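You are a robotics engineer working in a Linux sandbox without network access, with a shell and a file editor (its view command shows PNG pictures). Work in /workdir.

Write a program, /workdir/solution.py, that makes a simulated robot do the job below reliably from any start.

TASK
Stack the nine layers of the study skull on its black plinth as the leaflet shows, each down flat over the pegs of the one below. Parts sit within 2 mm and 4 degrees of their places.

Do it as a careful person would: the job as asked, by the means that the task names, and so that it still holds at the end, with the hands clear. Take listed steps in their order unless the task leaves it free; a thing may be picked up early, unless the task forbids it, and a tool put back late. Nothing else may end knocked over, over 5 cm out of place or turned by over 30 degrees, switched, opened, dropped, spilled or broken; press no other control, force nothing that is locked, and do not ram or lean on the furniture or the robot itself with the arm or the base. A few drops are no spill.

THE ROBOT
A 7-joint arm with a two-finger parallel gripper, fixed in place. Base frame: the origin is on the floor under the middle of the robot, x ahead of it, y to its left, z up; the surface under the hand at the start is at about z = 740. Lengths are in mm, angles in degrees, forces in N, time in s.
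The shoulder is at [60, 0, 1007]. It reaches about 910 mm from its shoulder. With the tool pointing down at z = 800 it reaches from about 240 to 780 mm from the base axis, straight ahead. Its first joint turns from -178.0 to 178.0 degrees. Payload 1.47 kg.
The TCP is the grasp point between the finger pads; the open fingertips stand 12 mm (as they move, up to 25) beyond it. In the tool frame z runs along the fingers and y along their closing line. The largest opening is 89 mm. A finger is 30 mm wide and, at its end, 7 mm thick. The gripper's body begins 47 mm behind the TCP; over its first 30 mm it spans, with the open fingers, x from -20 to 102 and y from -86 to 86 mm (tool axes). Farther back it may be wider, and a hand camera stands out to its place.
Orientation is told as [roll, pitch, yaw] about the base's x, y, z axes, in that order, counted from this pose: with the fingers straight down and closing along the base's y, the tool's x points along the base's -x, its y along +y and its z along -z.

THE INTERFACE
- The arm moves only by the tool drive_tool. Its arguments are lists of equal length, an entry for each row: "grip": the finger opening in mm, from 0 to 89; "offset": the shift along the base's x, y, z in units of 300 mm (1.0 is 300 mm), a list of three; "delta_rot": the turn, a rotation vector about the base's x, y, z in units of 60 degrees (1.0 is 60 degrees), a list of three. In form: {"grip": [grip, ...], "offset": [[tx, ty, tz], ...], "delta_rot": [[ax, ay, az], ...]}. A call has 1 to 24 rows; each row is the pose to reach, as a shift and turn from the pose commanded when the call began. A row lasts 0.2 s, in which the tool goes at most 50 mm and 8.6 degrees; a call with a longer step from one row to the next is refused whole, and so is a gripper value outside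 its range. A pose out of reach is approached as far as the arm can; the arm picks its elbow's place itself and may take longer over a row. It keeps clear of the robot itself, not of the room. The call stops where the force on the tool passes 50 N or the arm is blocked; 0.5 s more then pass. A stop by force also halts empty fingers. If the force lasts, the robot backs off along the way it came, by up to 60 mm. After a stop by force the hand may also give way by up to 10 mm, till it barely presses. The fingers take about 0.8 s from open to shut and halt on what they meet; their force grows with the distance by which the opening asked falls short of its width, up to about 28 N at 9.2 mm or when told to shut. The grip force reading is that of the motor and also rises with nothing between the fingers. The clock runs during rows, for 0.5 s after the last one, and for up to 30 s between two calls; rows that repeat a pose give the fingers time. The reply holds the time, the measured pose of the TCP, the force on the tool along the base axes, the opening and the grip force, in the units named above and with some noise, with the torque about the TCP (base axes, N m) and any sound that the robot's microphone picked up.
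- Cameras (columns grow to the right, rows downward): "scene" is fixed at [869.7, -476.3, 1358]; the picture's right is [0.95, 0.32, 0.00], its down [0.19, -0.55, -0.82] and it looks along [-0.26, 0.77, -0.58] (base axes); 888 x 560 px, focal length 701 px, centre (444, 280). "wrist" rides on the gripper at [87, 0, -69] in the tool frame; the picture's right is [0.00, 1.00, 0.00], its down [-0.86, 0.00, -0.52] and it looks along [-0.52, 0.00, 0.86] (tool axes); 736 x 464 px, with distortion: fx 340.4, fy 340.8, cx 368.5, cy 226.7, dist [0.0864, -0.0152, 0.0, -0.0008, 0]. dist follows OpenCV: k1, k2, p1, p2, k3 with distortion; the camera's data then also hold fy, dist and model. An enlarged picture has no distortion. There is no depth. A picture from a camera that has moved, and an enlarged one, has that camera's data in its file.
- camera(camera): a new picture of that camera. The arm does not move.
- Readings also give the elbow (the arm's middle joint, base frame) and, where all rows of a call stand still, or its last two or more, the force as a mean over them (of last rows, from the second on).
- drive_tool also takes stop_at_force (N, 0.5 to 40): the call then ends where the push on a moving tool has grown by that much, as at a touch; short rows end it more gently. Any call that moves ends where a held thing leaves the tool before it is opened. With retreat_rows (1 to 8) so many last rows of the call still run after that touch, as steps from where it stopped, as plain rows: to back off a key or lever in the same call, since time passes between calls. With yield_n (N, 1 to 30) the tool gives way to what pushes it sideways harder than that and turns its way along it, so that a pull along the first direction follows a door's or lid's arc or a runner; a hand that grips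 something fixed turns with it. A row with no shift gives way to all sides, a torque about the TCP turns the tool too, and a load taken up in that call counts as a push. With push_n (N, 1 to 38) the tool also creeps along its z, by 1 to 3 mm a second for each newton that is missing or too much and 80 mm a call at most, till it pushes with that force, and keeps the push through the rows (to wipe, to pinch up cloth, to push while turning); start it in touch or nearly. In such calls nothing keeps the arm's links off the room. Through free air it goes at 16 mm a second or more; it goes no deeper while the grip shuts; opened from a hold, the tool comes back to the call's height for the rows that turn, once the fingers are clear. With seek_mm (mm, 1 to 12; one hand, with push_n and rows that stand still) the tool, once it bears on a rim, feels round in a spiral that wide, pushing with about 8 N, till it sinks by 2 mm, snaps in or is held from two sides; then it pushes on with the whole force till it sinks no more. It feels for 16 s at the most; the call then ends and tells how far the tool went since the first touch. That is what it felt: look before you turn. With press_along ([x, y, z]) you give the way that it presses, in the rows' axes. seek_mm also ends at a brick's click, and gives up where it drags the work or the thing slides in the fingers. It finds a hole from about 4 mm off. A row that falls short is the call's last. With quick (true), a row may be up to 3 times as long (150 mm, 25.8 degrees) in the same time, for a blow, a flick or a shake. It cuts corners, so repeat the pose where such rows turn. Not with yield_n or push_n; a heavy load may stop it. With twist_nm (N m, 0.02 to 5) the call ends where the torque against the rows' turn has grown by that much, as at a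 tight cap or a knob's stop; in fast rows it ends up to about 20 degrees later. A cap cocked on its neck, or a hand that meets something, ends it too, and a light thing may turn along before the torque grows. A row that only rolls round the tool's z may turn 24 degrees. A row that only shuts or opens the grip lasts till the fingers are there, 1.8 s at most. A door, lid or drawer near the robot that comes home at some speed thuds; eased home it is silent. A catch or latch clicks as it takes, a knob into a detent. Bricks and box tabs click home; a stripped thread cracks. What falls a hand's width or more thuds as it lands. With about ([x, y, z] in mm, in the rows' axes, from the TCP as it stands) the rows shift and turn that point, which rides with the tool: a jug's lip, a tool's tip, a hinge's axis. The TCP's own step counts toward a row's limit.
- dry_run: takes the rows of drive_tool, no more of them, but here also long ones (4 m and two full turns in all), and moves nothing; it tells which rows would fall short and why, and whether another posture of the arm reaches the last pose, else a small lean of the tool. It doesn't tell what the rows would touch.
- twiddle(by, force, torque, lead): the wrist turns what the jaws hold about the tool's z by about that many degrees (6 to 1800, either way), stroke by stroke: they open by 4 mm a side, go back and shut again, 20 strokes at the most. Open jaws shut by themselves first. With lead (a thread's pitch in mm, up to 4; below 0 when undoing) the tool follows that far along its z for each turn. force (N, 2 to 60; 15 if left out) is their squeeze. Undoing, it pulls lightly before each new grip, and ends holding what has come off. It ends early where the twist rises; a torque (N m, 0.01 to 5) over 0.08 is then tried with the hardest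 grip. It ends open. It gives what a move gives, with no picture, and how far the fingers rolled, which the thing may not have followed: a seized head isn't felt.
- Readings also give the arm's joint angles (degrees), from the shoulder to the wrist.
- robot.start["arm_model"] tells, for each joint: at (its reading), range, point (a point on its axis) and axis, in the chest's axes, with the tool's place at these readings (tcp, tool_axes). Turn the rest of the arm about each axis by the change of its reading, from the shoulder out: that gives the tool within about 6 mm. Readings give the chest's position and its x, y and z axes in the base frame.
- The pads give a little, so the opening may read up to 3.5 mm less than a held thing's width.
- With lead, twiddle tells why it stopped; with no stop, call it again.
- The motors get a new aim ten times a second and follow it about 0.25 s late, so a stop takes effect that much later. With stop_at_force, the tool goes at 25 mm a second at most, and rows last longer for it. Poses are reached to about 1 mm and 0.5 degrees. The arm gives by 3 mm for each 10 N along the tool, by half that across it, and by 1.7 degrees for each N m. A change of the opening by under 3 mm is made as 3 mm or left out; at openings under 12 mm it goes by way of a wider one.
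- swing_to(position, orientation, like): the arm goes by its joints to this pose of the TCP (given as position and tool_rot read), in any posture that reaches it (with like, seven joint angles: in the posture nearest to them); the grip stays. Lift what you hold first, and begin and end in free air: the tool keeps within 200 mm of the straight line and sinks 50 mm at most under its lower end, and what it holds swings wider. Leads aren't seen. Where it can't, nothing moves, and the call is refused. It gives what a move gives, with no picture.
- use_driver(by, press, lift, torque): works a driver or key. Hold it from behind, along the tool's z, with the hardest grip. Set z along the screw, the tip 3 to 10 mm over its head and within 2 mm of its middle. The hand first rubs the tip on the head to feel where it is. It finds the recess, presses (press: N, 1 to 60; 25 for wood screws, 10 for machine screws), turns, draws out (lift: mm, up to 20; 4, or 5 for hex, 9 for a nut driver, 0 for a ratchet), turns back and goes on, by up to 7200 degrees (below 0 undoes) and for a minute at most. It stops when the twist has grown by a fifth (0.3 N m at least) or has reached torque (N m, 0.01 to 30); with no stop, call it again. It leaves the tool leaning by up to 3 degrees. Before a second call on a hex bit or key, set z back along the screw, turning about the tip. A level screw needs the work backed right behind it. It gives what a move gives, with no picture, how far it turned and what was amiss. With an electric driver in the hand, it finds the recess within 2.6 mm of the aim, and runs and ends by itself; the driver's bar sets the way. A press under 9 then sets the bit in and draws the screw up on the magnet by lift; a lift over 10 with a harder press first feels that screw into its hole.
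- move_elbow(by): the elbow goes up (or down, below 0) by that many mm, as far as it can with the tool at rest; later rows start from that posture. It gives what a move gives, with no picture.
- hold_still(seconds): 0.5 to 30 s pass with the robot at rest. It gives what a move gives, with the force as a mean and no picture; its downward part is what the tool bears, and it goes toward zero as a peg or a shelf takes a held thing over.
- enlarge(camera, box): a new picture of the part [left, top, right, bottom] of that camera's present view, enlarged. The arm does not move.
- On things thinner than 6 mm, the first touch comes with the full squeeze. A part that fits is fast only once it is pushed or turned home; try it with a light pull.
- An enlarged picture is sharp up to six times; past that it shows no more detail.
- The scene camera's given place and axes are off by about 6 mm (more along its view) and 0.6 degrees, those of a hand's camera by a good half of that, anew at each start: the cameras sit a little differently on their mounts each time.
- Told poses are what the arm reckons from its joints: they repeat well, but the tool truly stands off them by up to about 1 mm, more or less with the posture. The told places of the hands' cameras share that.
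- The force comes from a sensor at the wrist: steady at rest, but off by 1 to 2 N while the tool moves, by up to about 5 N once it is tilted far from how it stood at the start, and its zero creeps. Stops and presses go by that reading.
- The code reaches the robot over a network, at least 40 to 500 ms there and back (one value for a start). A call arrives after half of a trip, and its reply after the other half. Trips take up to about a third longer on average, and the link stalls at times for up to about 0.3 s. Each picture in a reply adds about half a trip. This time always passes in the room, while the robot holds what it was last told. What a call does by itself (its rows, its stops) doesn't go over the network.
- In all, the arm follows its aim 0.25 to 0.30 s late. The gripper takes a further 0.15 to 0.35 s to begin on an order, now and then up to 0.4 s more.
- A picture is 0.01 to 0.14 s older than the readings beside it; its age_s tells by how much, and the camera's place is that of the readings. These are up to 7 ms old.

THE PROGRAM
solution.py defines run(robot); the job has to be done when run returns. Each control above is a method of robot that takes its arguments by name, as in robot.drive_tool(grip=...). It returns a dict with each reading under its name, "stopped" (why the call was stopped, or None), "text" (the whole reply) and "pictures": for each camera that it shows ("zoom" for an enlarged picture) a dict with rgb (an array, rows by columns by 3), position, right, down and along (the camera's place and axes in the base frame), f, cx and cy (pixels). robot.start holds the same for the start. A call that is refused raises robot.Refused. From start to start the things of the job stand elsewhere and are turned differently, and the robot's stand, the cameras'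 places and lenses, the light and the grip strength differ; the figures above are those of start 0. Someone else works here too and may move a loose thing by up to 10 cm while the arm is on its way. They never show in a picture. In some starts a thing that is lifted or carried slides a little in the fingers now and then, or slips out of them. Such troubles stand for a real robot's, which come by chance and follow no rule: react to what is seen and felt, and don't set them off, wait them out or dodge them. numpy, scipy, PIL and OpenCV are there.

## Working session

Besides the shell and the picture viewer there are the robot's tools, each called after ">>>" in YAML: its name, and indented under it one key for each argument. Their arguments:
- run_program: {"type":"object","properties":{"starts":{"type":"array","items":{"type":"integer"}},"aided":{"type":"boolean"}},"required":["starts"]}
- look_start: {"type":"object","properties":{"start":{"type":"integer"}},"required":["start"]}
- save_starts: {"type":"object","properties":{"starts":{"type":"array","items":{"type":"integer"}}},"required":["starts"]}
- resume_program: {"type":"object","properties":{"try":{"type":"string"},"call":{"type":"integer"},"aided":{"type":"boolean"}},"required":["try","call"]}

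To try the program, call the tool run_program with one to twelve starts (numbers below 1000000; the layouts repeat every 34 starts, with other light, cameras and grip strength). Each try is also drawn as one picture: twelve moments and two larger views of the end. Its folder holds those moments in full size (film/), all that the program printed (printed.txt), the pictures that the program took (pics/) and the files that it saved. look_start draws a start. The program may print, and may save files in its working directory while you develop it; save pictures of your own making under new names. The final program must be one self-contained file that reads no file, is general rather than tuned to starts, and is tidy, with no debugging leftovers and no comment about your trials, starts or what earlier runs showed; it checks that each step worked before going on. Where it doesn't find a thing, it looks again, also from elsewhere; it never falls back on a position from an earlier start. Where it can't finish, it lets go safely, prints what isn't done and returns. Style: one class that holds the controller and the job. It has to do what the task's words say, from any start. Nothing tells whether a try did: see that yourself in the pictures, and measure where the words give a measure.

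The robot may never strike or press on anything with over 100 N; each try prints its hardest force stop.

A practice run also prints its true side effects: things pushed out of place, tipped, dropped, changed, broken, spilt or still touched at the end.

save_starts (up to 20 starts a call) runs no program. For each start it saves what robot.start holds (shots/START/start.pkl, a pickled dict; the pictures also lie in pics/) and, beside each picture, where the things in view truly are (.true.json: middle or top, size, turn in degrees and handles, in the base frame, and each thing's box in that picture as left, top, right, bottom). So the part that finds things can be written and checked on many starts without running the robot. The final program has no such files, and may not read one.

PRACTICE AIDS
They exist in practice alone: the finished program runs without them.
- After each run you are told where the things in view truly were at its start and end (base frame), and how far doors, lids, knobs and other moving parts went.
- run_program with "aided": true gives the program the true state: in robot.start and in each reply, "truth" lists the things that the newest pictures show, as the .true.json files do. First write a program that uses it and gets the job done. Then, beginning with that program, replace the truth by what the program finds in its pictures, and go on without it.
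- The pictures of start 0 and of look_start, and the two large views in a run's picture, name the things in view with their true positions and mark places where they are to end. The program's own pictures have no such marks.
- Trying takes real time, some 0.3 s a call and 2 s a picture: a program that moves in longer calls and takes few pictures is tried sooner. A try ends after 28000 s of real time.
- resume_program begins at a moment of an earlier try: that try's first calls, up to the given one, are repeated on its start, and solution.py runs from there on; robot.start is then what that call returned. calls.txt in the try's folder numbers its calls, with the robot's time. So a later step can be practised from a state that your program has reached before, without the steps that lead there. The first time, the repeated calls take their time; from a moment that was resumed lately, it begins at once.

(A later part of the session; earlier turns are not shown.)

```bash
cd /workdir && cat src/e_job.py | head -420
```

```text
class SkullStacker:
    """The controller and the job. A step that fails raises RuntimeError; work then goes on from what is seen."""

    def __init__(self, robot):
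        self.robot = robot
        self.models = {name: layer_model(name) for name in LAYERS}
        self.models.update(plinth=plinth_model(), pegs=pegs_model(), leaflet=leaflet_model())
        self.holds = {}
        self.shoulder = np.add(robot.start['chest position'], robot.start['arm_model']['point'][1])
        self.tip_error = np.eye(4)
        self.read(robot.start)
        self.opening = self.width
        self.camera = inverse(self.tool) @ camera_of(robot.start['pictures']['wrist'])
        self.mount_error = np.eye(4)
        self.places = {}
        self.spots = []
        self.lost = set()
        self.pegs = None
        self.offset = np.eye(4)
        self.trim = np.zeros(3)
        self.held = None
        self.stacked = 0
        self.nudges = dict.fromkeys(LAYERS, 3)

    # ---- Moving

    def read(self, reply):
        self.reply = reply
        self.width = reply['gripper_width']
        self.tool = frame(Rotation.from_euler('xyz', reply['tool_rot'], degrees=True).as_matrix(),
                          reply['position']) @ DOWN @ self.tip_error

    def drive(self, rows, origin, **options):
        origin, *rows = np.array([origin, *rows]) @ inverse(self.tip_error)
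        self.read(self.robot.drive_tool(
            grip=[float(self.opening)] * len(rows),
            offset=[((row[:3, 3] - origin[:3, 3]) / 300).tolist() for row in rows],
            delta_rot=[(turn_of(row[:3, :3] @ origin[:3, :3].T) / 60).tolist() for row in rows], **options))
        if self.held and self.width < self.held.width / 2:
            held, self.held = self.held, None
            self.places[held.name] = self.tool @ held.pose
            self.lost.add(held.name)
            self.grip(held.opening)
            raise RuntimeError(f'the {held.name} layer has slipped out of the fingers')

    def follow(self, waypoints, step=40.0, **options):
        """Drives through the waypoints, and tells whether the tool got to the last."""
        rows = [self.tool]
        for goal in waypoints:
            start = rows[-1]
            distance, angle = difference(start, goal)
            count = int(max(distance / step, angle / 7.5)) + 1
            rows += [blend(start, goal, (i + 1) / count) for i in range(count)]
        rows += [rows[-1]] * 2
        for first in range(0, len(rows) - 1, 22):
            part = rows[first + 1:first + 23]
            self.drive(part, rows[first], **options)
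            distance, angle = difference(self.tool, part[-1])
            if self.reply['stopped'] or distance > 8 or angle > 4:
                return False
        return True

    def move(self, *waypoints, step=40.0):
        if not self.follow(waypoints, step):
            raise RuntimeError(f"the arm did not get to its goal ({self.reply['stopped'] or 'it fell short'})")

    def land(self, *waypoints):
        """Moves, ending with a distinct shift and turn, as the arm leaves out very small steps."""
        goal = waypoints[-1]
        self.move(*waypoints[:-1], shift(z=3) @ goal @ spin(z=1.4), goal)

    def feel_down(self, goal, force):
        """Goes slowly to a pose, stopping at a touch. Returns how far above it the tool ended."""
        self.follow([goal], step=1.2, stop_at_force=force)
        return self.tool[2, 3] - goal[2, 3]

    def seek_holes(self):
        """Feels round with a light push, till the held layer sinks over the pegs that it rests on."""
        self.drive([self.tool] * 2, self.tool, push_n=6, seek_mm=4, press_along=[0, 0, -1])

    def grip(self, opening):
        self.opening = opening
        self.drive([self.tool], self.tool)

    def rise(self, height, step=20.0):
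        self.move(self.pulled_in(shift(z=height) @ self.tool), step=step)

    def polar(self, tool):
        """A pose as azimuth, radius, height, tilt (two components) and roll from 'camera outward'."""
        away = tool[:3, 3] - self.shoulder
        local = (spin(z=-heading(away)) @ tool @ OUTWARD)[:3, :3]
        axis = np.cross((0, 0, 1), local[:, 2])
        tilt = axis * tilt_of(local) / max(np.linalg.norm(axis), 1e-9)
        roll = heading((turn(-tilt) @ local)[:, 0])
        return np.array([heading(away), np.hypot(*away[:2]), tool[2, 3], tilt[0], tilt[1], roll])

    def from_polar(self, azimuth, radius, z, tilt_x=0.0, tilt_y=0.0, roll=0.0):
        return (shift(*self.shoulder[:2], z) @ spin(z=azimuth) @ shift(radius) @ spin(tilt_x, tilt_y)
                @ spin(z=roll) @ OUTWARD)

    def spare_reach(self, tool):
        """How much farther the stretched arm would reach; the last two links are 247 and 76 long."""
        away = tool[:3, 3] - self.shoulder
        along = away @ tool[:3, 2]
        return 641 - np.hypot(np.sqrt(away @ away - along ** 2) - 76, along - 247)

    def bulk(self):
        """The corners of the open hand and its load, in the tool's frame."""
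        parts = [hand_corners(WIDE), corners((-16, 16), (-58, 0, 58), (0, 20))]
        if self.held:
            parts.append(self.outline(self.held.name, self.held.pose))
        return np.vstack(parts)

    def leaflet_room(self, tool):
        if 'leaflet' not in self.places:
            return np.inf
        points = apply(inverse(self.places['leaflet']) @ tool, self.bulk())
        return box_distance(points, (0, -210, -150), (310, 210, 0)) - 15

    def allows(self, tool):
        _, radius, *_, roll = self.polar(tool)
        return (self.spare_reach(tool) > 0 and radius > 200 and abs(roll) + tilt_of(tool) < 168
                and self.leaflet_room(tool) > 0)

    def pulled_in(self, tool):
        """The pose, drawn toward the robot as far as the reach and the leaflet ask."""
        inward = spin(z=self.polar(tool)[0])[:3, 0] * -4
        while min(self.spare_reach(tool) + 3, self.leaflet_room(tool)) < 0 and self.polar(tool)[1] > 250:
            tool = shift(*inward) @ tool
        return tool

    def lifted(self, tool):
        """The pose, raised till the fingers and their load pass over the loose layers and the stack."""
        lowest = apply(tool, self.bulk())[:, 2].min()
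        floor = TABLE + BOARD_HEIGHT + 42
        if 'plinth' in self.places:
            top = TABLE + PLINTH_HEIGHT + self.stacked * THICKNESS + (25 if self.held else 45)
            apart = np.linalg.norm((tool - self.places['plinth'])[:2, 3])
            floor = max(floor, top - max(apart - 180, 0))
        return self.pulled_in(shift(z=max(floor - lowest, 0)) @ tool)

    def skirting(self, tool):
        """The pose, pushed aside so that a load passes beside the stack, unless it starts from over it."""
        if not self.held:
            return tool
        start, away = ((pose @ self.held.pose - self.places['plinth'])[:2, 3] for pose in (self.tool, tool))
        berth = min(np.hypot(*start), ASIDE)
        return shift(*away * max(berth / (np.hypot(*away) + 0.1) - 1, 0)) @ tool

    def travel(self, goal):
        """Goes round the robot to a pose, over all things, and rolling the way that the wrist allows."""
        start, end = self.polar(self.tool), self.polar(goal)
        start[5] += 360 * round((-self.reply['joint angles'][6] - start[5]) / 360)
        span = np.abs(end - start)
        count = int(max(np.linalg.norm((goal - self.tool)[:3, 3]) / 32, (span[0] + span[3:].sum()) / 7)) + 1
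        path = [self.from_polar(*(start + (end - start) * i / count)) for i in range(count + 1)]
        self.land(*(self.lifted(self.skirting(tool)) for tool in path), goal)

    def straighten_arm(self):
        """Brings the elbow back on top, high over the table, where it has swung to the side."""
        if abs(self.reply['joint angles'][2]) < 25:
            return
        azimuth, *_, roll = self.polar(self.tool)
        roll = np.clip(roll, -140, 140)
        self.travel(self.from_polar(azimuth, 430, TABLE + 340, roll=roll))
        try:
            self.read(self.robot.swing_to(position=self.reply['position'], orientation=self.reply['tool_rot'],
                                          like=[float(azimuth), -10, 0, 105, 0, 65, float(-roll)]))
        except self.robot.Refused:
            self.read(self.robot.move_elbow(by=300))

    # ---- Seeing

    def look(self, around=None):
        """A view of the hand camera, enlarged to the given points, without the fingers."""
        wrist = self.robot.start['pictures']['wrist']
        whole = np.array(wrist['rgb'].shape[1::-1])
        low, high = np.zeros(2), whole
        if around is not None:
            camera = self.tool @ self.mount_error @ self.camera
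            lens = SimpleNamespace(camera=camera, f=wrist['f'], centre=np.array([wrist['cx'], wrist['cy']]))
            pixels = project(lens, around)[0]
            low, high = np.clip(pixels.min(0) - 12, 0, whole - 100), np.clip(pixels.max(0) + 12, 100, whole)
        picture = self.robot.enlarge(camera='wrist', box=[int(v) for v in (*low, *high)])['pictures']['zoom']
        view = make_view(picture, self.tool @ self.mount_error @ inverse(self.tool) @ camera_of(picture))
        tip = tip_length(self.width)
        for side in (-1, 1):
            pad = side * self.width / 2
            for spans in (((-17, 17), (pad - side, pad + 8 * side), (tip + 2, tip - 41)),
                          ((-10, 10), (pad, pad + 15 * side), (tip - 7, tip - 41)),
                          ((-17, 17), (pad + 3 * side, pad + 32 * side), (tip - 37, -60))):
                blank_out(view, apply(self.tool, corners(*spans)))
        return view

    def scene_view(self):
        picture = self.robot.camera(camera='scene')['pictures']['scene']
        return make_view(picture, camera_of(picture))

    def stand_over(self, pose, z, roll=0.0):
        """Brings the open hand over a place, to look at it."""
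        self.opening = WIDE
        self.travel(self.pulled_in(self.from_polar(*self.polar(pose)[:2], z, roll=roll)))

    def outline(self, name, pose, margin=0.0):
        points = self.models[name][:, :3]
        return apply(pose, corners(*zip(points.min(0) - [margin, margin, 0], points.max(0) + [margin, margin, 0])))

    def points_of(self, names):
        places = self.places | {LAYERS[i]: self.places['plinth'] @ seat(i) for i in range(self.stacked)}
        return np.vstack([apply(places[name], self.models[name][::4, :3]) for name in names])

    def hide(self, view, name, pose):
        """Leaves out of the view what a layer covers."""
        body = self.models[name][::5, :3]
        blank_out(view, apply(pose, np.vstack([body * [1.05, 1.05, z] for z in (0, 1)])))

    def match(self, view, name, guess, radius, angles, spread=(10, 10, 8, 15), footless=False):
        """The best fit of a thing near a guess, or None. The foot is left out where it shows no clear edge."""
        model = self.models[name]
        if footless:
            model = model[model[:, 2] > 1]
        guesses = [guess] + search(view, marks_of(name, model), guess, radius, angles, 1.5, 2)
        if name == 'crown' and len(angles) > 50:
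            guesses += [pose @ shift(-7) @ spin(z=180) for pose in guesses]
        best = max((fit(view, model, pose, spread) for pose in guesses), key=lambda f: f.support * f.score)
        return best if best.support > (0.5 if self.held else 0.6) and best.score > 0.15 else None

    def sight(self, name):
        """Looks at a loose thing from where the hand is, and notes its place."""
        view = self.look(self.outline(name, self.places[name], 20))
        found = self.match(view, name, self.places[name], 50, range(0, 360, 5))
        if found:
            self.places[name] = found.pose
            found.upright = right_side_up(view, self.models[name], found.pose)
        return found

    def locate(self, name):
        """Finds a layer that was moved or has fallen: level or leaning near its last place, else anywhere."""
        self.lost.add(name)
        self.straighten_arm()
        last = self.places[name]
        top = TABLE + PLINTH_HEIGHT + self.stacked * THICKNESS
        near_stack = np.linalg.norm((last - self.places['plinth'])[:2, 3]) < 200
        planes = [shift(*last[:2, 3], z) for z in np.arange(TABLE + 4, (top if near_stack else TABLE) + 25, 12)]
        planes += self.leanings() if near_stack else []
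        for roll in (0, 100, -100):
            self.stand_over(last, top + 110, roll)
            view = self.look(shift(*last[:2, 3], TABLE)[:3, 3] + corners((-150, 150), (-150, 150), (10,)))
            fits = [self.match(view, name, plane, 130, range(0, 360, 5))
                    for plane in planes if faces(plane, view.camera[:3, 3])]
            best = max(filter(None, fits), key=lambda found: found.score, default=None)
            if best and best.score > 0.6:
                self.places[name] = best.pose
                break
        else:
            self.survey([name])
        self.lost.discard(name)

    def leanings(self):
        """Tilted planes in which a layer may lean on the plinth or on the stack."""
        supports = [(['plinth'], [22]), (LAYERS[:self.stacked], [22, 36, 50, 64, 78])]
        return [plane for names, tilts in supports if names for tilt in tilts
                for plane in touching_planes(self.points_of(names), tilt)]

    def survey(self, names):
        """Searches the table from above, turning farther and farther from the plinth, or at first from the hand."""
        azimuth = self.polar(self.places.get('plinth', self.tool))[0]
        best = dict.fromkeys(names, 0.5)
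        self.opening = WIDE
        self.straighten_arm()
        for swing, tilt in ((0, 40), (-30, 34), (30, 34), (-65, 34), (65, 34), (0, 20)):
            self.travel(self.from_polar(np.clip(azimuth + swing, -110, 110), 450, TABLE + 400, 0, -tilt))
            self.pick_out(self.look(), best, self.from_polar(azimuth + swing, 520, 0))
            if all(score > (0.55 if name == 'plinth' else 0.8) for name, score in best.items()):
                return
        self.pick_out(self.scene_view(), best, self.from_polar(azimuth, 520, 0))
        missing = [name for name, score in best.items() if score <= 0.5]
        if missing:
            raise RuntimeError('not found: ' + ', '.join(missing))

    def pick_out(self, view, best, middle):
        """Notes the places of those things that this view shows better than earlier ones."""
        for name in [name for name, score in best.items() if score < 0.9]:
            plane = shift(*middle[:2, 3], TABLE + (PLINTH_HEIGHT if name == 'plinth' else BOARD_HEIGHT))
            model = self.models[name]
            for guess in search(view, marks_of(name, model), plane, 480, range(0, 360, 5), 2.5, 4):
                found = fit(view, model, guess, (10, 4, 4, 10), (6, 3, 2, 1.5))
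                if found.score > best[name]:
                    best[name], self.places[name] = found.score, found.pose

    def find_leaflet(self):
        """Finds the leaflet that stands behind the plinth, to keep the hand off it."""
        first = self.robot.start['pictures']['scene']
        plane = spin(z=heading(self.places['plinth'][:3, 3])) @ shift(700, 0, TABLE)
        for get_view in (lambda: make_view(first, camera_of(first)), self.scene_view, self.look):
            view = get_view()
            for guess in search(view, marks_of('leaflet', None), plane, 500, range(-80, 81, 2), 10, 8):
                found = fit(view, self.models['leaflet'], guess @ spin(y=LEAFLET_LEAN - 90), (40, 10, 1, 5),
                            (60, 30, 15, 8, 4))
                if found.score > 0.62:
                    self.places['leaflet'] = found.pose
                    return

    def calibrate(self):
        """Finds how the hand camera truly sits, but for its height, by looking at one layer from several sides."""
        def stations(name):
            azimuth = self.polar(self.places[name])[0]
            middle = shift(*self.places[name][:2, 3], TABLE + BOARD_HEIGHT + THICKNESS) @ spin(z=azimuth)
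            return [middle @ spin(z=roll) @ shift(x, y, z) @ OUTWARD for roll, x, y, z in (
                (-20, 40, 0, 170), (-50, 0, 50, 95), (-135, 0, 0, 70), (50, 0, -50, 95), (135, 0, 0, 70))]

        def misses(values):
            error, pose = (frame(turn(v[3:]), v[:3]) for v in (values[:6], values[6:]))
            seen = [(apply(inverse(tool @ error @ self.camera) @ last @ pose, found.points) * found.planes).sum(1)
                    + 0.15 * found.size for tool, found in sightings]
            return np.concatenate([*seen, values[:6] / [5, 5, 0.01, 0.5, 0.5, 0.5]])

        for name in sorted(LAYERS[1:6], key=lambda name: abs(self.polar(self.places[name])[1] - 470)):
            if not all(map(self.allows, stations(name))):
                continue
            sightings = []
            for station in stations(name):
                self.travel(station)
                found = self.sight(name)
                if not found:
                    break
                sightings.append((self.tool, found))
            else:
                last = self.places[name]
                result = least_squares(misses, np.zeros(12))
                if np.std(result.fun) < 0.3:
                    self.mount_error = frame(turn(result.x[3:6]), result.x[:3])
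                    return
        raise RuntimeError('the hand camera could not be calibrated')

    def view_plinth(self):
        """A view from over one end of the plinth, where none of its sides shows."""
        plinth = levelled(self.places['plinth'])
        ends = [plinth @ spin(z=yaw) @ shift(5, 0, self.stacked * THICKNESS + 130) @ spin(y=-10) @ OUTWARD
                for yaw in (0, 180)]
        self.opening = WIDE
        self.travel(self.pulled_in(min(ends, key=lambda end: abs(self.polar(end)[5]))))
        return self.look(np.vstack([self.outline('plinth', plinth, 8),
                                    self.outline(LAYERS[self.stacked], plinth @ seat(self.stacked), 8)]))

    def calibrate_height(self):
        """Sets the hand camera's height on the tool by the plinth, whose top is at a known height."""
        found = self.match(self.view_plinth(), 'plinth', levelled(self.places['plinth']), 30, range(-10, 11, 5),
                           (10, 10, 0.3, 15))
        if not found:
            raise RuntimeError('the plinth is not where it was')
        excess = found.pose[2, 3] - TABLE - PLINTH_HEIGHT
        self.mount_error = shift(z=excess) @ self.mount_error
        self.places['plinth'] = levelled(found.pose, TABLE + PLINTH_HEIGHT)

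    def calibrate_tips(self, floor):
        """Finds how far the fingertips truly stand out, by lowering them on a surface whose height was seen.

        Tells whether they got down to it.
        """
        lowest = apply(self.tool, corners((-15, 15), (0,), (tip_length(self.width),)))[:, 2].min()
        early = self.feel_down(shift(z=floor - 7 - lowest) @ self.tool, 4) - 7
        if abs(early) < 5.5:
            self.tip_error = self.tip_error @ shift(z=early)
            self.camera = shift(z=-early) @ self.camera
            self.read(self.reply)
        return early < 5.5

    # ---- Picking

    def can_hold(self, tool, things, opening=WIDE):
        return (self.allows(tool) and self.allows(shift(z=25) @ tool)
                and apply(tool, hand_corners(opening))[:, 2].min() > TABLE + BOARD_HEIGHT + 4
                and hand_room(apply(inverse(tool), things), opening) > PEG_HEIGHT)

    def plan(self, name, pose, direct_only):
        """The best hold on a layer at a pose. It is direct if the arm can keep it all the way to the stack."""
        if name not in self.holds:
            self.holds[name] = holds_of(name, self.models[name])
        target = self.places['plinth'] @ seat(LAYERS.index(name))
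        things = self.points_of({'plinth', *LAYERS} - {name})
        best, least = None, np.inf
        for hold in sorted(self.holds[name], key=lambda hold: hold.cost):
            tool = pose @ hold.tool
            if hold.cost < least and (hold.firm or not direct_only) and self.can_hold(tool, things, hold.opening):
                upright = tilt_of(hold.tool) < 20
                hold.direct = hold.firm and (upright or direct_only) and self.can_hold(target @ hold.tool, things)
                crowded = min(finger_room(apply(inverse(tool), things), w) for w in (hold.width, hold.opening)) < 1
                rolls = [abs(self.polar(end @ hold.tool)[5]) for end in (pose, target)[:1 + hold.direct]]
                hold.effort = (hold.cost + 50 * (not hold.direct) + 150 * crowded + 2 * max(tilt_of(tool) - 42, 0)
                               + sum(0.01 * roll + 0.5 * max(roll - 140, 0) for roll in rolls))
                if hold.effort < least and (hold.direct or not direct_only):
                    best, least = hold, hold.effort
        return best

    def approach(self, name, direct_only):
        """Brings the fingers over a layer, looking at it again till it lies where it was last seen."""
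        for _ in range(6):
            before = self.places[name]
            hold = self.plan(name, before, direct_only)
            if not hold:
                self.lost.add(name)
                raise RuntimeError(f'the {name} layer lies where the hand cannot take it')
            self.opening = hold.opening
            try:
                self.travel(self.pulled_in(before @ shift(z=42) @ hold.tool))
            except RuntimeError:
                for similar in self.holds[name]:
                    similar.cost += 50 * (difference(similar.tool, hold.tool)[1] < 15)
                raise
            found = self.sight(name)
            if not found:
                self.locate(name)
                continue
            distance, angle = difference(before, found.pose)
            if distance < 15 and angle < 8 and self.spare_reach(found.pose @ hold.tool) > -3:
                if not found.upright:
                    self.lost.add(name)
```

```bash
cd /workdir && sed -n 420,720p src/e_job.py; cat src/f_run.py; cat dev/wrap.py
```

```text
                    self.lost.add(name)
                    raise RuntimeError(f'the {name} layer lies upside down')
                return hold
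        raise RuntimeError(f'the hand could not be brought to the {name} layer')

    def grasp(self, name, hold):
        pose = self.places[name]
        self.land(pose @ shift(z=15) @ hold.tool)
        flat_on_board = tilt_of(pose) < 1.5 and abs(pose[2, 3] - TABLE - BOARD_HEIGHT) < 3
        blocked = name == 'chin' and hold.firm and flat_on_board and not self.calibrate_tips(pose[2, 3])
        press = 0 if hold.firm else 1.8
        reached = not blocked and self.feel_down(pose @ shift(z=-press) @ hold.tool, 5) < 2.5 + press
        if reached:
            self.grip(0)
        if not (reached and max(hold.width - 5, 2) < self.width < hold.width + 3):
            self.grip(hold.opening)
            for similar in self.holds[name]:
                similar.cost += 50 * (abs(similar.x - hold.x) < 3 and similar.firm == hold.firm)
            raise RuntimeError(f'the fingers did not get hold of the {name} layer')
        self.held = SimpleNamespace(name=name, pose=inverse(self.tool) @ pose, width=self.width,
                                    opening=max(hold.opening, self.width + 3.8))
        del self.holds[name]

    def pick(self, name, direct_only=False):
        hold = self.approach(name, direct_only)
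        self.grasp(name, hold)
        self.rise(15, step=5)
        return hold

    def measure_held(self):
        """Finds how the layer sits in the fingers, and tells whether it was seen."""
        expected = self.tool @ self.held.pose
        view = self.look(self.outline(self.held.name, expected, 8))
        found = self.match(view, self.held.name, expected, 20, range(-20, 21, 4), (5, 5, 8, 8))
        if found:
            self.held.pose = inverse(self.tool) @ found.pose
        return bool(found)

    def free_place(self):
        """A place where a layer once lay, clear of all things, from which the held one can be taken directly."""
        name = self.held.name
        things = self.points_of({'plinth', *LAYERS} - {name})
        box = self.outline(name, np.eye(4))[:, :2]
        options = []
        for (azimuth, radius), inward, yaw in product(self.spots, (0, 50, 100), range(0, 360, 30)):
            pose = self.from_polar(azimuth, radius - inward, TABLE + BOARD_HEIGHT, roll=yaw) @ OUTWARD
            tool = pose @ inverse(self.held.pose)
            room = box_distance(apply(inverse(pose), things)[:, :2], box.min(0), box.max(0))
            if room > 10 and (not inward or radius - inward > 520) and self.can_hold(tool, things):
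                distance, angle = difference(self.tool, tool)
                cost = 2 * inward + max(radius - 640, 0) + 0.1 * distance + 0.3 * angle - 3 * min(room, 30)
                options.append((cost, pose))
        best, least = None, np.inf
        for cost, pose in sorted(options, key=lambda option: option[0])[:40]:
            hold = cost < least and self.plan(name, pose, True)
            if hold and cost + 5 * hold.effort < least:
                best, least = pose, cost + 5 * hold.effort
        if best is None:
            raise RuntimeError(f'there is no free place for the {name} layer')
        return best

    def set_aside(self):
        self.travel(shift(z=20) @ self.free_place() @ inverse(self.held.pose))
        self.put_down()

    def put_down(self):
        """Lowers the held layer on what is below it, and lets go."""
        height = (self.tool @ self.held.pose)[2, 3] - TABLE
        self.feel_down(shift(z=-height - 4) @ self.tool, 4)
        self.let_go()

    def let_go(self):
        """Opens the fingers a little and draws them out. Shutting them then tells whether the layer came along."""
        held, self.held = self.held, None
        down = self.tool
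        self.places[held.name] = down @ held.pose
        for _ in range(3):
            self.grip(held.opening)
            self.rise(26, step=5)
            self.grip(0)
            if self.width < held.width / 2:
                self.grip(WIDE)
                return
            self.feel_down(down, 4)
        self.grip(held.opening)
        raise RuntimeError(f'the {held.name} layer hangs on the fingers')

    # ---- Stacking

    def sight_top(self, margin, radius, angles):
        """Notes the plinth's place by what is uppermost on it, and tells whether that was seen."""
        name, place = (LAYERS[self.stacked - 1], seat(self.stacked - 1)) if self.stacked else ('pegs', np.eye(4))
        expected = levelled(self.places['plinth'], TABLE + PLINTH_HEIGHT) @ place
        view = self.look(self.outline(name, expected, margin))
        if self.held:
            self.hide(view, self.held.name, self.tool @ self.held.pose)
        found = self.match(view, name, expected, radius, angles, (10, 3, 0.2, 10), footless=name in LAYERS)
        if not found or abs((found.pose - expected)[2, 3]) > 5:
            return False
        self.places['plinth'] = levelled(found.pose) @ inverse(place)
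        return True

    def measure_stack(self):
        """Looks past the held layer at the top of the stack, and notes where its pegs will put that layer."""
        def merit(tool):
            _, radius, *_, roll = self.polar(tool)
            return (min(self.spare_reach(tool), self.leaflet_room(tool), radius - 215, 30)
                    - 5 * max(abs(roll) - 160, 0) - 0.06 * difference(self.tool, tool)[0] - 0.01 * radius)

        for _ in range(3):
            before = levelled(self.places['plinth'])
            goal = before @ seat(self.stacked) @ inverse(self.held.pose)
            aside = max((shift(z=60) @ goal @ shift(0, side * ASIDE) for side in (-1, 1)), key=merit)
            self.travel(self.pulled_in(aside))
            if not self.measure_held():
                raise RuntimeError(f'the {self.held.name} layer is not seen in the fingers')
            if not self.sight_top(10, 30, range(-20, 21, 4)):
                break
            distance, angle = difference(before, self.places['plinth'])
            if distance < 15 and angle < 8:
                self.pegs = self.places['plinth'] @ seat(self.stacked)
                return
        self.lost.add('plinth')
        raise RuntimeError('the stack is not where it was')

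    def aim(self):
        """The place over the pegs that makes up, within their play, for the offset of the layer below."""
        back = -self.offset[:2, 3] * 0.8 / max(np.hypot(*self.offset[:2, 3]), 0.8)
        return self.pegs @ shift(*back) @ spin(z=-np.clip(heading(self.offset[:3, 0]), -0.6, 0.6))

    def put_on(self):
        """Lowers the held layer over the pegs until it lies flat, and lets go."""
        def above(height):
            return shift(z=height) @ self.aim() @ inverse(self.held.pose) @ shift(*self.trim)

        def gap():
            return (self.tool - above(0))[2, 3]

        for _ in range(3):
            self.measure_stack()
            self.land(above(30), above(PEG_HEIGHT + 4))
            if self.held.name != 'crown' and self.measure_held():
                self.land(above(PEG_HEIGHT + 4))
            for _ in range(2):
                if gap() > 1.5:
                    self.feel_down(above(-8), 6)
            if 1.5 < gap() < PEG_HEIGHT + 2:
                self.seek_holes()
            if abs(gap()) < 2.5:
                self.pegs[:2, 3] = (self.tool @ self.held.pose)[:2, 3]
                self.let_go()
                return
            self.rise(20, step=5)
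        raise RuntimeError(f'the {self.held.name} layer does not go over the pegs')

    def is_seated(self, name):
        """Looks whether a layer lies flat on its pegs, and notes its offset from its place on the plinth."""
        self.pegs = levelled(self.pegs, TABLE + PLINTH_HEIGHT + self.stacked * THICKNESS)
        if name == 'crown' and not all(map(self.knob_in_place, (0, 80))):
            return False
        view = self.view_plinth()
        found = self.match_on_pegs(view, name)
        free = found if name == 'crown' else self.match(view, name, self.pegs, 10, [0], footless=True)
        if not (found and free):
            return False
        off = inverse(self.pegs) @ free.pose
        if np.hypot(*off[:2, 3]) > 3.5 or abs(off[2, 3]) > 2.5 or tilt_of(off) > 1.5:
            return False
        implied = found.pose @ inverse(seat(self.stacked))
        for index in range(self.stacked + 1):
            self.hide(view, LAYERS[index], implied @ seat(index))
        plinth = self.match(view, 'plinth', implied, 5, [0], UPRIGHT)
        if not plinth or difference(implied, plinth.pose)[0] > 4.5:
            self.lost.add('plinth')
            return False
        self.offset = inverse(plinth.pose @ seat(self.stacked)) @ found.pose
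        return True

    def match_on_pegs(self, view, name):
        return self.match(view, name, self.pegs, 10, [0], UPRIGHT, footless=True)

    def knob_in_place(self, roll):
        """Of a seated crown only the knob stands out; seen from two sides, it tells place and height."""
        self.stand_over(self.pegs, self.pegs[2, 3] + 95, roll)
        found = self.match_on_pegs(self.look(self.outline('crown', self.pegs, 10)), 'crown')
        return bool(found) and difference(self.pegs, found.pose)[0] < 2.8

    def confirm_seat(self, name):
        if not self.is_seated(name):
            self.lost.add(name)
            raise RuntimeError(f'the {name} layer does not lie flat in its place')

    def is_centred(self):
        distance, angle = difference(np.eye(4), self.offset)
        return distance < 1.2 and angle < 2

    def nudge(self, name):
        """Takes the uppermost layer again and slides it, within the play of the pegs, over the plinth's middle."""
        hold = self.plan(name, self.pegs, True)
        if not hold:
            return
        self.opening = hold.opening
        self.travel(shift(z=42) @ self.pegs @ hold.tool)
        found = self.match_on_pegs(self.look(self.outline(name, self.pegs, 10)), name)
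        self.places[name] = found.pose if found else self.pegs
        self.grasp(name, hold)
        goal = self.places[name] @ inverse(self.offset) @ hold.tool
        self.move(shift(z=self.tool[2, 3] - goal[2, 3]) @ goal)
        self.pegs[:2, 3] = (self.tool @ self.held.pose)[:2, 3]
        self.let_go()

    def find_stack(self):
        """Finds the bare plinth anew, or the stack by its uppermost layer, unless a stray one may hide that."""
        def seen_from(roll):
            top = self.places['plinth'] @ seat(self.stacked)
            self.stand_over(top, top[2, 3] + 130, roll)
            return self.sight_top(110, 120, range(0, 360, 5))

        if not self.stacked:
            self.survey(['plinth'])
        elif LAYERS[self.stacked] not in self.lost and not any(map(seen_from, (0, 100, -100))):
            self.stacked -= 1
            self.lost.add(LAYERS[self.stacked])
            self.offset = np.eye(4)
        self.lost.discard('plinth')
        self.pegs = None

    # ---- The job

    def prepare(self):
        """Finds all things, and calibrates the hand camera."""
        self.rise(max(TABLE + 340 - self.tool[2, 3], 0))
        self.survey(['plinth'])
        self.survey(['plinth', *LAYERS])
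        self.find_leaflet()
        spots = [self.polar(self.places[name])[:2] for name in LAYERS]
        self.calibrate()
        self.calibrate_height()
        self.spots = spots

    def stack_next(self):
        if 'plinth' in self.lost:
            self.find_stack()
        name = LAYERS[self.stacked]
        let_go_there = self.pegs is not None and difference(self.pegs, self.places[name])[0] < 35
        if not (let_go_there and self.is_seated(name)):
            if name in self.lost:
                self.locate(name)
            self.straighten_arm()
            hold = self.pick(name)
            if not hold.direct:
                self.set_aside()
                hold = self.pick(name, direct_only=True)
            self.put_on()
            self.confirm_seat(name)
            self.trim -= 0.3 * np.clip(self.offset[:3, 3], -1.5, 1.5) @ hold.tool[:3, :3]
        while self.nudges[name] and not self.is_centred():
            self.nudges[name] -= 1
            self.nudge(name)
            self.confirm_seat(name)
        self.lost.discard(name)
        self.pegs = None
        self.stacked += 1

    def clear_hand(self):
        """Draws the hand out of wherever it is, and empties it."""
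        self.rise(25, step=8)
        if self.held:
            self.set_aside()

    def withdraw(self):
        """Lets go of what is still held, and lifts the hand clear."""
        for step in (self.set_aside, self.put_down, self.let_go):
            with suppress(RuntimeError, self.robot.Refused):
                if self.held:
                    step()
        with suppress(RuntimeError, self.robot.Refused):
            self.rise(80)

    def work(self):
        troubles, in_trouble = [0] * len(LAYERS), False
        while self.stacked < len(LAYERS) and max(troubles) < TROUBLES_PER_LAYER:
            try:
                if in_trouble:
                    self.clear_hand()
                if not self.spots:
                    self.prepare()
                self.stack_next()
                in_trouble = False
            except (RuntimeError, self.robot.Refused) as trouble:
                print(f'Trouble: {trouble}.')
                troubles[self.stacked] += 1
                in_trouble = True
        self.withdraw()
        if self.stacked < len(LAYERS):
            print('Giving up. Not stacked: ' + ', '.join(LAYERS[self.stacked:]) + '.')
        else:
            print('All nine layers are stacked.')


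def run(robot):
    SkullStacker(robot).work()


# ---------------- practice-only logging
import pickle, time, traceback
CX={'chin':9.2,'lower teeth':12.5,'upper teeth':-3.5,'cheek':2.9,'eye':-12.1,'brow':.4,'forehead':-14.1,'dome':.4,'crown':-4.2,'plinth':7}
def pstr(T): return str(np.round(T[:3,3],2).tolist())+str(np.round(turn_of(T),2).tolist())
class Spy:
    def __init__(s,robot): s.r=robot; s.start=robot.start; s.Refused=robot.Refused; s.f=open('trace.txt','w'); s.truth={}; s.pic=None; s.n=0
    def log(s,*a): print(*a,file=s.f); s.f.flush()
    def __getattr__(s,k):
        def call(**kw):
            r=getattr(s.r,k)(**kw); s.n+=1
            if 'position' in r and k!='camera':
                extra=[l for l in r['text'].split('\n') if l.split(':')[0] not in ('clock','position','tool_rot','force','wrist_torque','gripper_width','finger_force','joint angles','elbow','chest position','chest axes',"joints allow a turn about the tool's z of")]
                s.log('   .',s.n,k[:5],len(kw.get('grip',[])),r['clock'],r['position'],r['tool_rot'],'F',r['force'],'w',r['gripper_width'],'ff',r['finger_force'],'q',[round(q) for q in r["joint angles"]],r['stopped'] or '',' '.join(extra)[:200])
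            else: s.pic=list(r['pictures'].values())[0]
            t=r.get('truth')
            if t:
                for x in (t['things'] if isinstance(t,dict) else t):
                    n=x['name'].replace(' layer','').replace('skull ','')
                    if n in CX:
                        o=s.truth.get(n)
                        if o and (np.abs(np.subtract(o['centre'],x['centre'])).max()>1.5) and not (s.job.held and s.job.held.name==n): s.log('   T moved',n,o['centre'],o.get('yaw'),'->',x['centre'],x.get('yaw'),x.get('tilt'))
                        s.truth[n]=x
            return r
        return call
class Dev(SkullStacker):
    rec=[]
    def match(s,view,name,guess,*a,**k):
        f=super().match(view,name,guess,*a,**k)
        who=traceback.extract_stack()[-2].name
        if who=='locate' and not f and s.rec and s.rec[-1].get('n')==s.robot.n: return f
        s.rec.append(dict(n=s.robot.n,who=who,name=name,guess=guess,a=a,k=k,pic=cv2.imencode('.png',s.robot.pic['rgb'])[1],f=view.f,centre=view.centre,camera=view.camera,free=cv2.imencode('.png',view.free)[1],tool=s.tool,found=f and f.pose,truth=dict(s.robot.truth),width=s.width))
        s.robot.log(' M',len(s.rec)-1,who,name,'NONE' if not f else f'sup {f.support:.2f} sc {f.score:.2f} vs guess {pstr(inverse(guess)@f.pose)} z {f.pose[2,3]:.2f} tilt {tilt_of(f.pose):.2f}')
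        return f
    def calibrate(s):
        super().calibrate(); s.robot.log('MOUNT',pstr(s.mount_error))
    def calibrate_height(s):
        super().calibrate_height(); s.robot.log('MOUNT',pstr(s.mount_error))
    def calibrate_tips(s,floor):
        r=super().calibrate_tips(floor); s.robot.log('TIPS',s.tip_error[2,3].round(2),r); print('tips',s.tip_error[2,3].round(2)); return r
    def nudge(s,name):
        s.robot.log('NUDGE',name); s.offs.append('N'); p=s.pegs.copy(); super().nudge(name); s.robot.log(' nudged by',pstr(inverse(p)@s.pegs))
    def pick_out(s,view,best,middle):
        super().pick_out(view,best,middle); s.robot.log('SURVEY',{k[:5]:round(float(v),2) for k,v in best.items()})
    def pick(s,name,**k):
        s.robot.log('PICK',name); return super().pick(name,**k)
    def approach(s,name,d):
        h=super().approach(name,d); s.robot.log(' HOLD x',h.x,'pitch',round(tilt_of(h.tool)),'open',h.opening,'cost',round(h.cost,1),'firm',h.firm,'direct',h.direct,'r/roll',s.polar(s.places[name]@h.tool)[[1,5]].round()); return h
    def seek_holes(s): super().seek_holes(); s.robot.log('SEEK',[l for l in s.reply['text'].split('\n') if 'went since' in l],s.reply['stopped'])
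    def let_go(s):
        w=s.held.opening; super().let_go()
    def set_aside(s): s.robot.log('SET ASIDE'); super().set_aside()
    def locate(s,name): s.robot.log('LOCATE',name); super().locate(name); s.robot.log(' located',pstr(s.places[name]))
    def find_stack(s): s.robot.log('FIND STACK'); super().find_stack()
    def clear_hand(s): s.robot.log('TROUBLE'); super().clear_hand()
    def find_leaflet(s): super().find_leaflet(); s.robot.log('LEAFLET',pstr(s.places['leaflet']) if 'leaflet' in s.places else 'NONE')
    def is_seated(s,name):
        r=super().is_seated(name); s.robot.log(' SEATED',name,r,pstr(s.offset),'trim',s.trim.round(2)); s.offs.append(s.offset[:2,3].round(1).tolist()); return r
    offs=[]
    def feel_down(s,goal,force):
        g=super().feel_down(goal,force); s.robot.log(' feel_down left',round(g,2),'xy',np.round((s.tool-goal)[:2,3],2)); return g
def run(robot):
    spy=Spy(robot); d=Dev(spy); spy.job=d; t0=time.time()
    try:
        d.work()
        if spy.truth:
            spy.camera(camera='scene'); T=spy.truth; p=T['plinth']; C=dict(zip(LAYERS,(8.5,11.5,-4.2,2.2,-11.7,0,-14,.2,-4.2))); Z=(765,776,787,799,810,821,832,842,860)
            P=shift(*p['centre'][:2])@spin(z=p['yaw']-90)@shift(-7); e=[]
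            for i,n in enumerate(LAYERS):
                q=(P@seat(i)@shift(C[n]))[:2,3]; e.append((round(float(np.linalg.norm(q-T[n]['centre'][:2])),1),round(T[n]['centre'][2]-Z[i]),round(wrap(T[n]['yaw']-p['yaw']))))
            print('END err',str(e).replace(', ',','))
    except Exception: traceback.print_exc()
    finally:
        pickle.dump(d.rec,open('rec.pkl','wb')); print('real',round(time.time()-t0),'calls',spy.n,'clock',d.reply['clock'],'offsets',str(d.offs).replace(', ',','))
```

```bash
cd /workdir && cat src/c_vision.py; awk '{ if (length($0) > 120) print FILENAME": "FNR": "length($0) }' src/*.py dev/outlines.py; head -c 1500 dev/outlines.py
```

```text
# ---- Geometry

def turn(vector):
    return cv2.Rodrigues(np.radians(np.asarray(vector, float)))[0]


def turn_of(matrix):
    return Rotation.from_matrix(matrix[:3, :3]).as_rotvec(degrees=True)


def frame(rotation=np.eye(3), place=(0, 0, 0)):
    pose = np.eye(4)
    pose[:3, :3], pose[:3, 3] = rotation, place
    return pose


def shift(x=0.0, y=0.0, z=0.0):
    return frame(place=(x, y, z))


def spin(x=0.0, y=0.0, z=0.0):
    return frame(turn((x, y, z)))


def inverse(pose):
    return np.linalg.inv(pose)


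def apply(pose, points):
    return np.asarray(points) @ pose[:3, :3].T + pose[:3, 3]


def heading(vector):
    return np.degrees(np.arctan2(vector[1], vector[0]))


def wrap(angle):
    return (angle + 180) % 360 - 180


def tilt_of(pose):
    return np.degrees(np.arccos(min(abs(pose[2, 2]), 1.0)))


def levelled(pose, z=None):
    return shift(*pose[:2, 3], pose[2, 3] if z is None else z) @ spin(z=heading(pose[:3, 0]))


def difference(a, b):
    """The distance and the angle between two poses."""
    return np.linalg.norm(a[:3, 3] - b[:3, 3]), np.linalg.norm(turn_of(inverse(a) @ b))


def corners(*spans):
    return np.array(list(product(*spans)), float)


def box_distance(points, low, high):
    """The distance of the nearest point from a box; below zero inside it."""
    out = np.maximum(np.subtract(low, points), np.subtract(points, high))
    return (np.linalg.norm(np.maximum(out, 0), axis=-1) + np.minimum(out.max(-1), 0)).min()


def faces(plane, point):
    """Whether a point sees the upper side of a plane, and not at a grazing angle."""
    local = apply(inverse(plane), point)
    return local[2] > 0.35 * np.linalg.norm(local)


def touching_planes(points, tilt):
    """Planes of one tilt that rest on the points from all sides, each as a pose at its touch."""
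    turns = [spin(z=azimuth) @ spin(y=tilt) for azimuth in np.arange(0, 360, 15 / np.sin(np.radians(tilt)))]
    return [shift(*points[(points @ pose[:3, 2]).argmax()]) @ pose for pose in turns]


# ---- Edge models. A row holds a point (x, y, z), the normal (x, y) toward the darker side, the range of
# the sight line's slope along that normal in which the edge shows, and 1 where it is yellow, not bright.

ALWAYS = (-99, 99)


def trace(line, z, slopes=ALWAYS, yellow=0, gap=1.0):
    line = np.asarray(line, float)
    run = np.r_[0, np.cumsum(np.linalg.norm(np.diff(line, axis=0), axis=1))]
    count = max(int(run[-1] / gap), 1)
    marks = (np.arange(count) + 0.5) * run[-1] / count
    behind, points, ahead = (np.c_[np.interp(marks + d, run, line[:, 0]), np.interp(marks + d, run, line[:, 1])]
                             for d in (-0.5, 0, 0.5))
    along = (ahead - behind) / np.linalg.norm(ahead - behind, axis=1)[:, None]
    return np.c_[points, np.full(count, z), along[:, 1], -along[:, 0], np.tile([*slopes, yellow], (count, 1))]


def ring(x, z, radius, slopes=ALWAYS, yellow=0, count=24):
    """A disc's edge, or with a radius below zero a hole's."""
    angles = np.arange(count) * 2 * np.pi / count
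    out = np.c_[np.cos(angles), np.sin(angles)]
    return np.c_[[x, 0] + abs(radius) * out, np.full(count, z), np.sign(radius) * out,
                 np.tile([*slopes, yellow], (count, 1))]


def rectangle(back, front, half):
    return [(back, -half), (front, -half), (front, half), (back, half), (back, -half)]


def peg(x, z, radius=3.0):
    return np.vstack([ring(x, z, radius, (-99, 0), 1), ring(x, z + 2, radius, (-0.1, 0.1), 1, 48)])


def pegs_of(name):
    return () if name == 'crown' else (-7, 29) if LAYERS.index(name) % 2 else (-30, 8)


def layer_model(name):
    foot_shows = {'forehead': 0.05, 'dome': 0.3, 'crown': 0.8}
    rows = []
    for kind, text in OUTLINES[name].items():
        z, slopes = {'top': (THICKNESS, ALWAYS), 'brim': (THICKNESS, (0.55, 99)),
                     'foot': (0.3 * (name == 'crown'), (-99, foot_shows.get(name)))}[kind]
        for piece in text.split(';'):
            line = np.array([pair.split(',') for pair in piece.split()], float) / 10
            rows.append(trace(line, z, slopes))
            if name not in ('dome', 'crown'):
                rows.append(trace(line[::-1] * [1, -1], z, slopes))
    if name == 'crown':
        rows += [ring(KNOB, z, 6.85, (-0.06, 0.06), 1, 96) for z in (19, 21, 23, 25)]
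        rows += [ring(KNOB, 26, 6.7, (0.1, 0.4), 1, 48), ring(KNOB, 29.3, 5.5, (0.5, 99), 1, 48)]
    else:
        holes = (-19, 19) if LAYERS.index(name) % 2 else (-18, 18)
        rows += [ring(x, THICKNESS, -3.3) for x in holes] + [peg(x, THICKNESS) for x in pegs_of(name)]
    return np.vstack(rows)


def pegs_model():
    """What is yellow on the plinth: its pegs, which look slimmer on black, and its label."""
    return np.vstack([peg(-18, 0, 2.6), peg(18, 0, 2.6), trace(rectangle(78.65, 93.6, 35.55), -0.2, yellow=1)])


def plinth_model():
    body = rectangle(-80.85, 94.8, 54.85)[::-1]
    return np.vstack([trace(body, -1, (-99, -0.08), gap=2), trace(body, 1 - PLINTH_HEIGHT, (0.15, 99), gap=2),
                      pegs_model()])


def leaflet_model():
    """The sheet's border, in a frame at the middle of its foot with x up the sheet."""
    return trace(rectangle(10, 307, 210), 0, gap=5)


def marks_of(name, model):
    """The edges by which a thing is searched for, in a few level planes."""
    if name == 'leaflet':
        back = np.tan(np.radians(LEAFLET_LEAN))
        rows = [trace([(9 * back, 210), (9 * back, -210)], 9, gap=5)]
        rows += [trace([(266 * back, -210), (266 * back, 210)], 266, gap=5)]
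        rows += [trace([(z * back + 8 * side, 210 * side), (z * back - 8 * side, 210 * side)], z)
                 for z in (40, 90, 140, 190, 240) for side in (-1, 1)]
        return np.vstack(rows)
    marks = model[(model[:, 5] < -9) & ((model[:, 7] == 0) | (model[:, 6] > 9))]
    return np.vstack([marks, ring(KNOB, 23, 6.9, yellow=1, count=60)]) if name == 'crown' else marks


def seat(index):
    """A layer's place in the plinth's frame."""
    return shift(-11.0 * (index % 2), 0, index * THICKNESS)


# ---- Pictures

def make_view(picture, camera):
    rgb = cv2.GaussianBlur(picture['rgb'].astype(np.float32), (0, 0), 0.8)
    red, green, blue = cv2.split(rgb)
    shades = [1.2 * red + 0.3 * green - 0.5 * blue, 255 * (red - blue) / (red + 25)]
    slopes = np.dstack([cv2.Sobel(s, cv2.CV_32F, dx, 1 - dx, scale=1 / 8) for s in shades for dx in (1, 0)])
    free = np.zeros(rgb.shape[:2], np.uint8)
    free[4:-4, 4:-4] = 1
    return SimpleNamespace(camera=camera, f=picture['f'], centre=np.array([picture['cx'], picture['cy']]),
                           shades=shades, slopes=slopes, free=free)


def camera_of(picture):
    left, _, right = np.linalg.svd(np.array([picture['right'], picture['down'], picture['along']]).T)
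    return frame(left @ right, picture['position'])


def project(view, points):
    """The pixels of points, and the size of a pixel there."""
    local = (points - view.camera[:3, 3]) @ view.camera[:3, :3]
    size = np.maximum(local[..., 2], 1.0) / view.f
    return local[..., :2] / size[..., None] + view.centre, size


def sample(image, pixels, mode=cv2.INTER_LINEAR):
    pixels = np.asarray(pixels, np.float32)
    if pixels.ndim == 2:
        return cv2.remap(image, pixels[None], None, mode)[0]
    return cv2.remap(image, pixels, None, mode)


def blank_out(view, points):
    """Leaves out of the view what a convex body with these corners hides."""
    pixels = np.clip(project(view, points)[0], -20000, 20000).astype(np.int32)
    cv2.fillConvexPoly(view.free, cv2.convexHull(pixels), 0)


def find_edges(view, model, pose, reach):
    """Looks across the model's visible edges. Each edge found is a plane through the camera."""
    eye = apply(inverse(pose), view.camera[:3, 3])
    ray = model[:, :3] - eye
    slope = (ray[:, :2] * model[:, 3:5]).sum(1) / np.maximum(-ray[:, 2], 1e-3)
    facing = (slope >= model[:, 5]) & (slope <= model[:, 6])
    points = apply(pose, model[:, :3])
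    pixels, size = project(view, points)
    seen = facing & (sample(view.free, pixels, cv2.INTER_NEAREST) > 0)
    if seen.sum() < 20:
        return None
    rows, points, pixels, size = model[seen], points[seen], pixels[seen], size[seen]
    along = project(view, points + 0.1 * np.c_[-rows[:, 4], rows[:, 3]] @ pose[:3, :2].T)[0] - pixels
    normal = np.c_[-along[:, 1], along[:, 0]] / (np.linalg.norm(along, axis=1)[:, None] + 1e-9)
    half = int(np.clip(reach / np.median(size), 3, 60))
    steps = np.arange(-half - 1, half + 2)
    line = pixels[:, None] + steps[None, :, None] * normal[:, None]
    rise = sample(view.slopes, line)
    rise = np.where(rows[:, 7, None, None] > 0, rise[..., 2:], rise[..., :2])
    fall = -(rise * normal[:, None]).sum(2)
    skew = np.abs(rise[..., 0] * normal[:, None, 1] - rise[..., 1] * normal[:, None, 0])[:, 1:-1]
    before, here, after = fall[:, :-2], fall[:, 1:-1], fall[:, 2:]
    peak = (here >= before) & (here > after) & (here > 1.6 * skew)
    peak &= sample(view.free, line[:, 1:-1], cv2.INTER_NEAREST) > 0
    best = (np.where(peak, here, 0) * np.exp(-(steps[1:-1] / half) ** 2)).argmax(1)
    before, here, after, peak = (a[np.arange(len(best)), best] for a in (before, here, after, peak))
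    found = peak & (here > max(1.5, 0.1 * np.percentile(here, 75)))
    if found.sum() < 12:
        return None
    offset = best - half + 0.5 * (before - after) / np.minimum(before - 2 * here + after, -1e-6)
    edge = (pixels + offset[:, None] * normal - view.centre) / view.f
    planes = np.c_[normal, -(normal * edge).sum(1)]
    planes /= np.linalg.norm(planes, axis=1)[:, None]
    return SimpleNamespace(points=rows[found, :3], planes=planes[found], size=size[found],
                           seen=int(seen.sum()), facing=int(facing.sum()))


def fit(view, model, guess, spread, reaches=(8, 4, 2, 1, 0.8)):
    """Moves the model onto the view's edges. spread: how far the guess may be off in place, height, tilt, yaw.

    The result's support is the share of the visible edges that were met, its score that of all facing ones.
    """
    place, height, tilt, yaw = spread
    prior = 1 / np.array([place, place, height, tilt, tilt, yaw]) ** 2
    pose = guess
    for reach in reaches:
        edges = find_edges(view, model, pose, reach)
        if edges is None:
            return SimpleNamespace(pose=guess, support=0.0, score=0.0)
        planes = edges.planes @ view.camera[:3, :3].T
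        for scale in (1.0, 0.6, 0.4, 0.25, 0.25):
            points = apply(pose, edges.points)
            miss = ((points - view.camera[:3, 3]) * planes).sum(1) + 0.15 * edges.size
            width = np.maximum(scale * reach, 0.6 * edges.size)
            weight = 1 / (1 + (miss / width) ** 2) ** 2 / (2 * width) ** 2
            effect = np.c_[planes, np.radians(np.cross(points - pose[:3, 3], planes))]
            drift = np.r_[pose[:3, 3] - guess[:3, 3], turn_of(pose[:3, :3] @ guess[:3, :3].T)]
            step = -np.linalg.solve(effect.T @ (effect * weight[:, None]) + np.diag(prior),
                                    effect.T @ (weight * miss) + prior * drift)
            pose = frame(turn(step[3:]) @ pose[:3, :3], pose[:3, 3] + step[:3])
    met = np.abs(miss) < np.maximum(0.35, 0.8 * edges.size)
    return SimpleNamespace(pose=pose, support=met.sum() / edges.seen, score=met.sum() / edges.facing,
                           points=edges.points[met], planes=edges.planes[met], size=edges.size[met])


def right_side_up(view, model, pose):
    """Whether a layer's brass shows against its bone; the outline alone is the same from below."""
    inside = model[:, :3] - 1.5 * np.c_[model[:, 3:5], np.zeros(len(model))]
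    yellow = sample(view.shades[1], project(view, apply(pose, inside))[0])
    brass = model[:, 7] > 0
    return np.percentile(yellow[brass], 75) - np.median(yellow[~brass]) > 60


def search(view, marks, plane, radius, angles, cell, count):
    """The best poses for a model's marks, shifted within a plane by up to radius and turned by the angles."""
    extent = np.abs(marks[:, :2]).max()
    side = fft.next_fast_len(int(2 * (radius + extent) / cell))
    axis = (np.arange(side) - side // 2) * cell
    x, y = np.meshgrid(axis, axis)
    levels = []
    for z, yellow in np.unique(marks[:, [2, 7]], axis=0):
        pixels, size = project(view, apply(plane, np.dstack([x, y, np.full_like(x, z)])))
        free = cv2.erode(sample(view.free, pixels, cv2.INTER_NEAREST), np.ones((5, 5)))
        if not free.any():
            continue
        shade = cv2.GaussianBlur(view.shades[int(yellow)], (0, 0), 0.4 * cell / np.median(size[free > 0]))
        rise_y, rise_x = np.gradient(cv2.GaussianBlur(sample(shade, pixels), (0, 0), 0.7))
        fall = -(rise_x + 1j * rise_y) * free
        rows = marks[(marks[:, 2] == z) & (marks[:, 7] == yellow)]
        levels.append((fft.fft2((fall / (np.abs(fall) + 8)).astype(np.complex64)),
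                       (rows[:, 0] + 1j * rows[:, 1]) / cell, rows[:, 3] + 1j * rows[:, 4]))
    best, best_angle = np.zeros((side, side)), np.zeros((side, side))
    for angle in angles if levels else ():
        rotor, total = np.exp(1j * np.radians(angle)), 0
        for spectrum, points, normals in levels:
            stamp = np.zeros((side, side), np.complex64)
            at = points * rotor
            np.add.at(stamp, (np.rint(at.imag).astype(int), np.rint(at.real).astype(int)), normals * rotor)
            total = total + spectrum * np.conj(fft.fft2(stamp))
        score = fft.ifft2(total).real
        best_angle[score > best] = angle
        best = np.maximum(best, score)
    best[np.hypot(x, y) > radius] = 0
    poses = []
    while len(poses) < count and best.max() > 0:
        top = np.unravel_index(best.argmax(), best.shape)
        poses.append(plane @ shift(x[top], y[top]) @ spin(z=best_angle[top]))
        best[np.hypot(x - x[top], y - y[top]) < 8 * cell] = 0
    return poses
dev/outlines.py: 17: 121
dev/outlines.py: 48: 121
dev/outlines.py: 51: 121
OUTLINES = {
    'chin': dict(
        top="""487,275 437,303 389,319 162,356 131,359 117,352 111,343 113,329 124,316 143,305 147,300 144,295 107,283
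            82,267 53,236 16,179 2,170 -9,167 -29,177 -66,217 -99,243 -136,265 -162,275 -204,288 -250,295 -295,294
            -344,288 -396,271 -442,248 -476,223 -510,190 -541,152 -566,108 -584,54 -590,7"""),
    'lower teeth': dict(
        top="""775,3 778,24 773,51; 767,77 747,121 732,145 704,177 688,190; 665,204 653,211 630,204 617,216 599,221
            567,210 443,211 415,215 402,227 397,239 395,279 410,307 426,319; 430,344 400,353 158,383 128,382 112,370
            110,349 115,333 131,324 156,321 331,318 343,315 350,307 351,294 345,266 337,260 329,262 286,292 255,301
            234,303 196,295 143,260 123,255 105,258 84,268 56,303 52,314 54,345 39,393 32,401 14,407 -4,407 -27,399
            -42,387 -66,359 -83,350 -186,357 -273,341 -303,333 -363,308 -417,278 -459,248 -491,216 -529,164 -561,112
            -580,56 -585,0; 255,223 269,222 289,214 311,194 319,169 320,121 314,100 297,80 274,71 247,70 215,72 194,82
            177,106 174,133 184,155 215,203 234,218 254,223; -184,233 -138,234 -89,224 -53,210 -18,189 4,171 18,154
            25,136 26,118 19,97 7,83 -10,73 -31,71 -151,71 -310,71 -331,79 -341,88 -350,100 -355,118 -355,135 -348,154
            -335,169 -300,196 -253,218 -212,230 -184,233"""),
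    'upper teeth': dict(
        top="""-87,369 -168,392 -203,399 -244,403 -301,403 -355,398 -412,386 -465,372 -522,3
```

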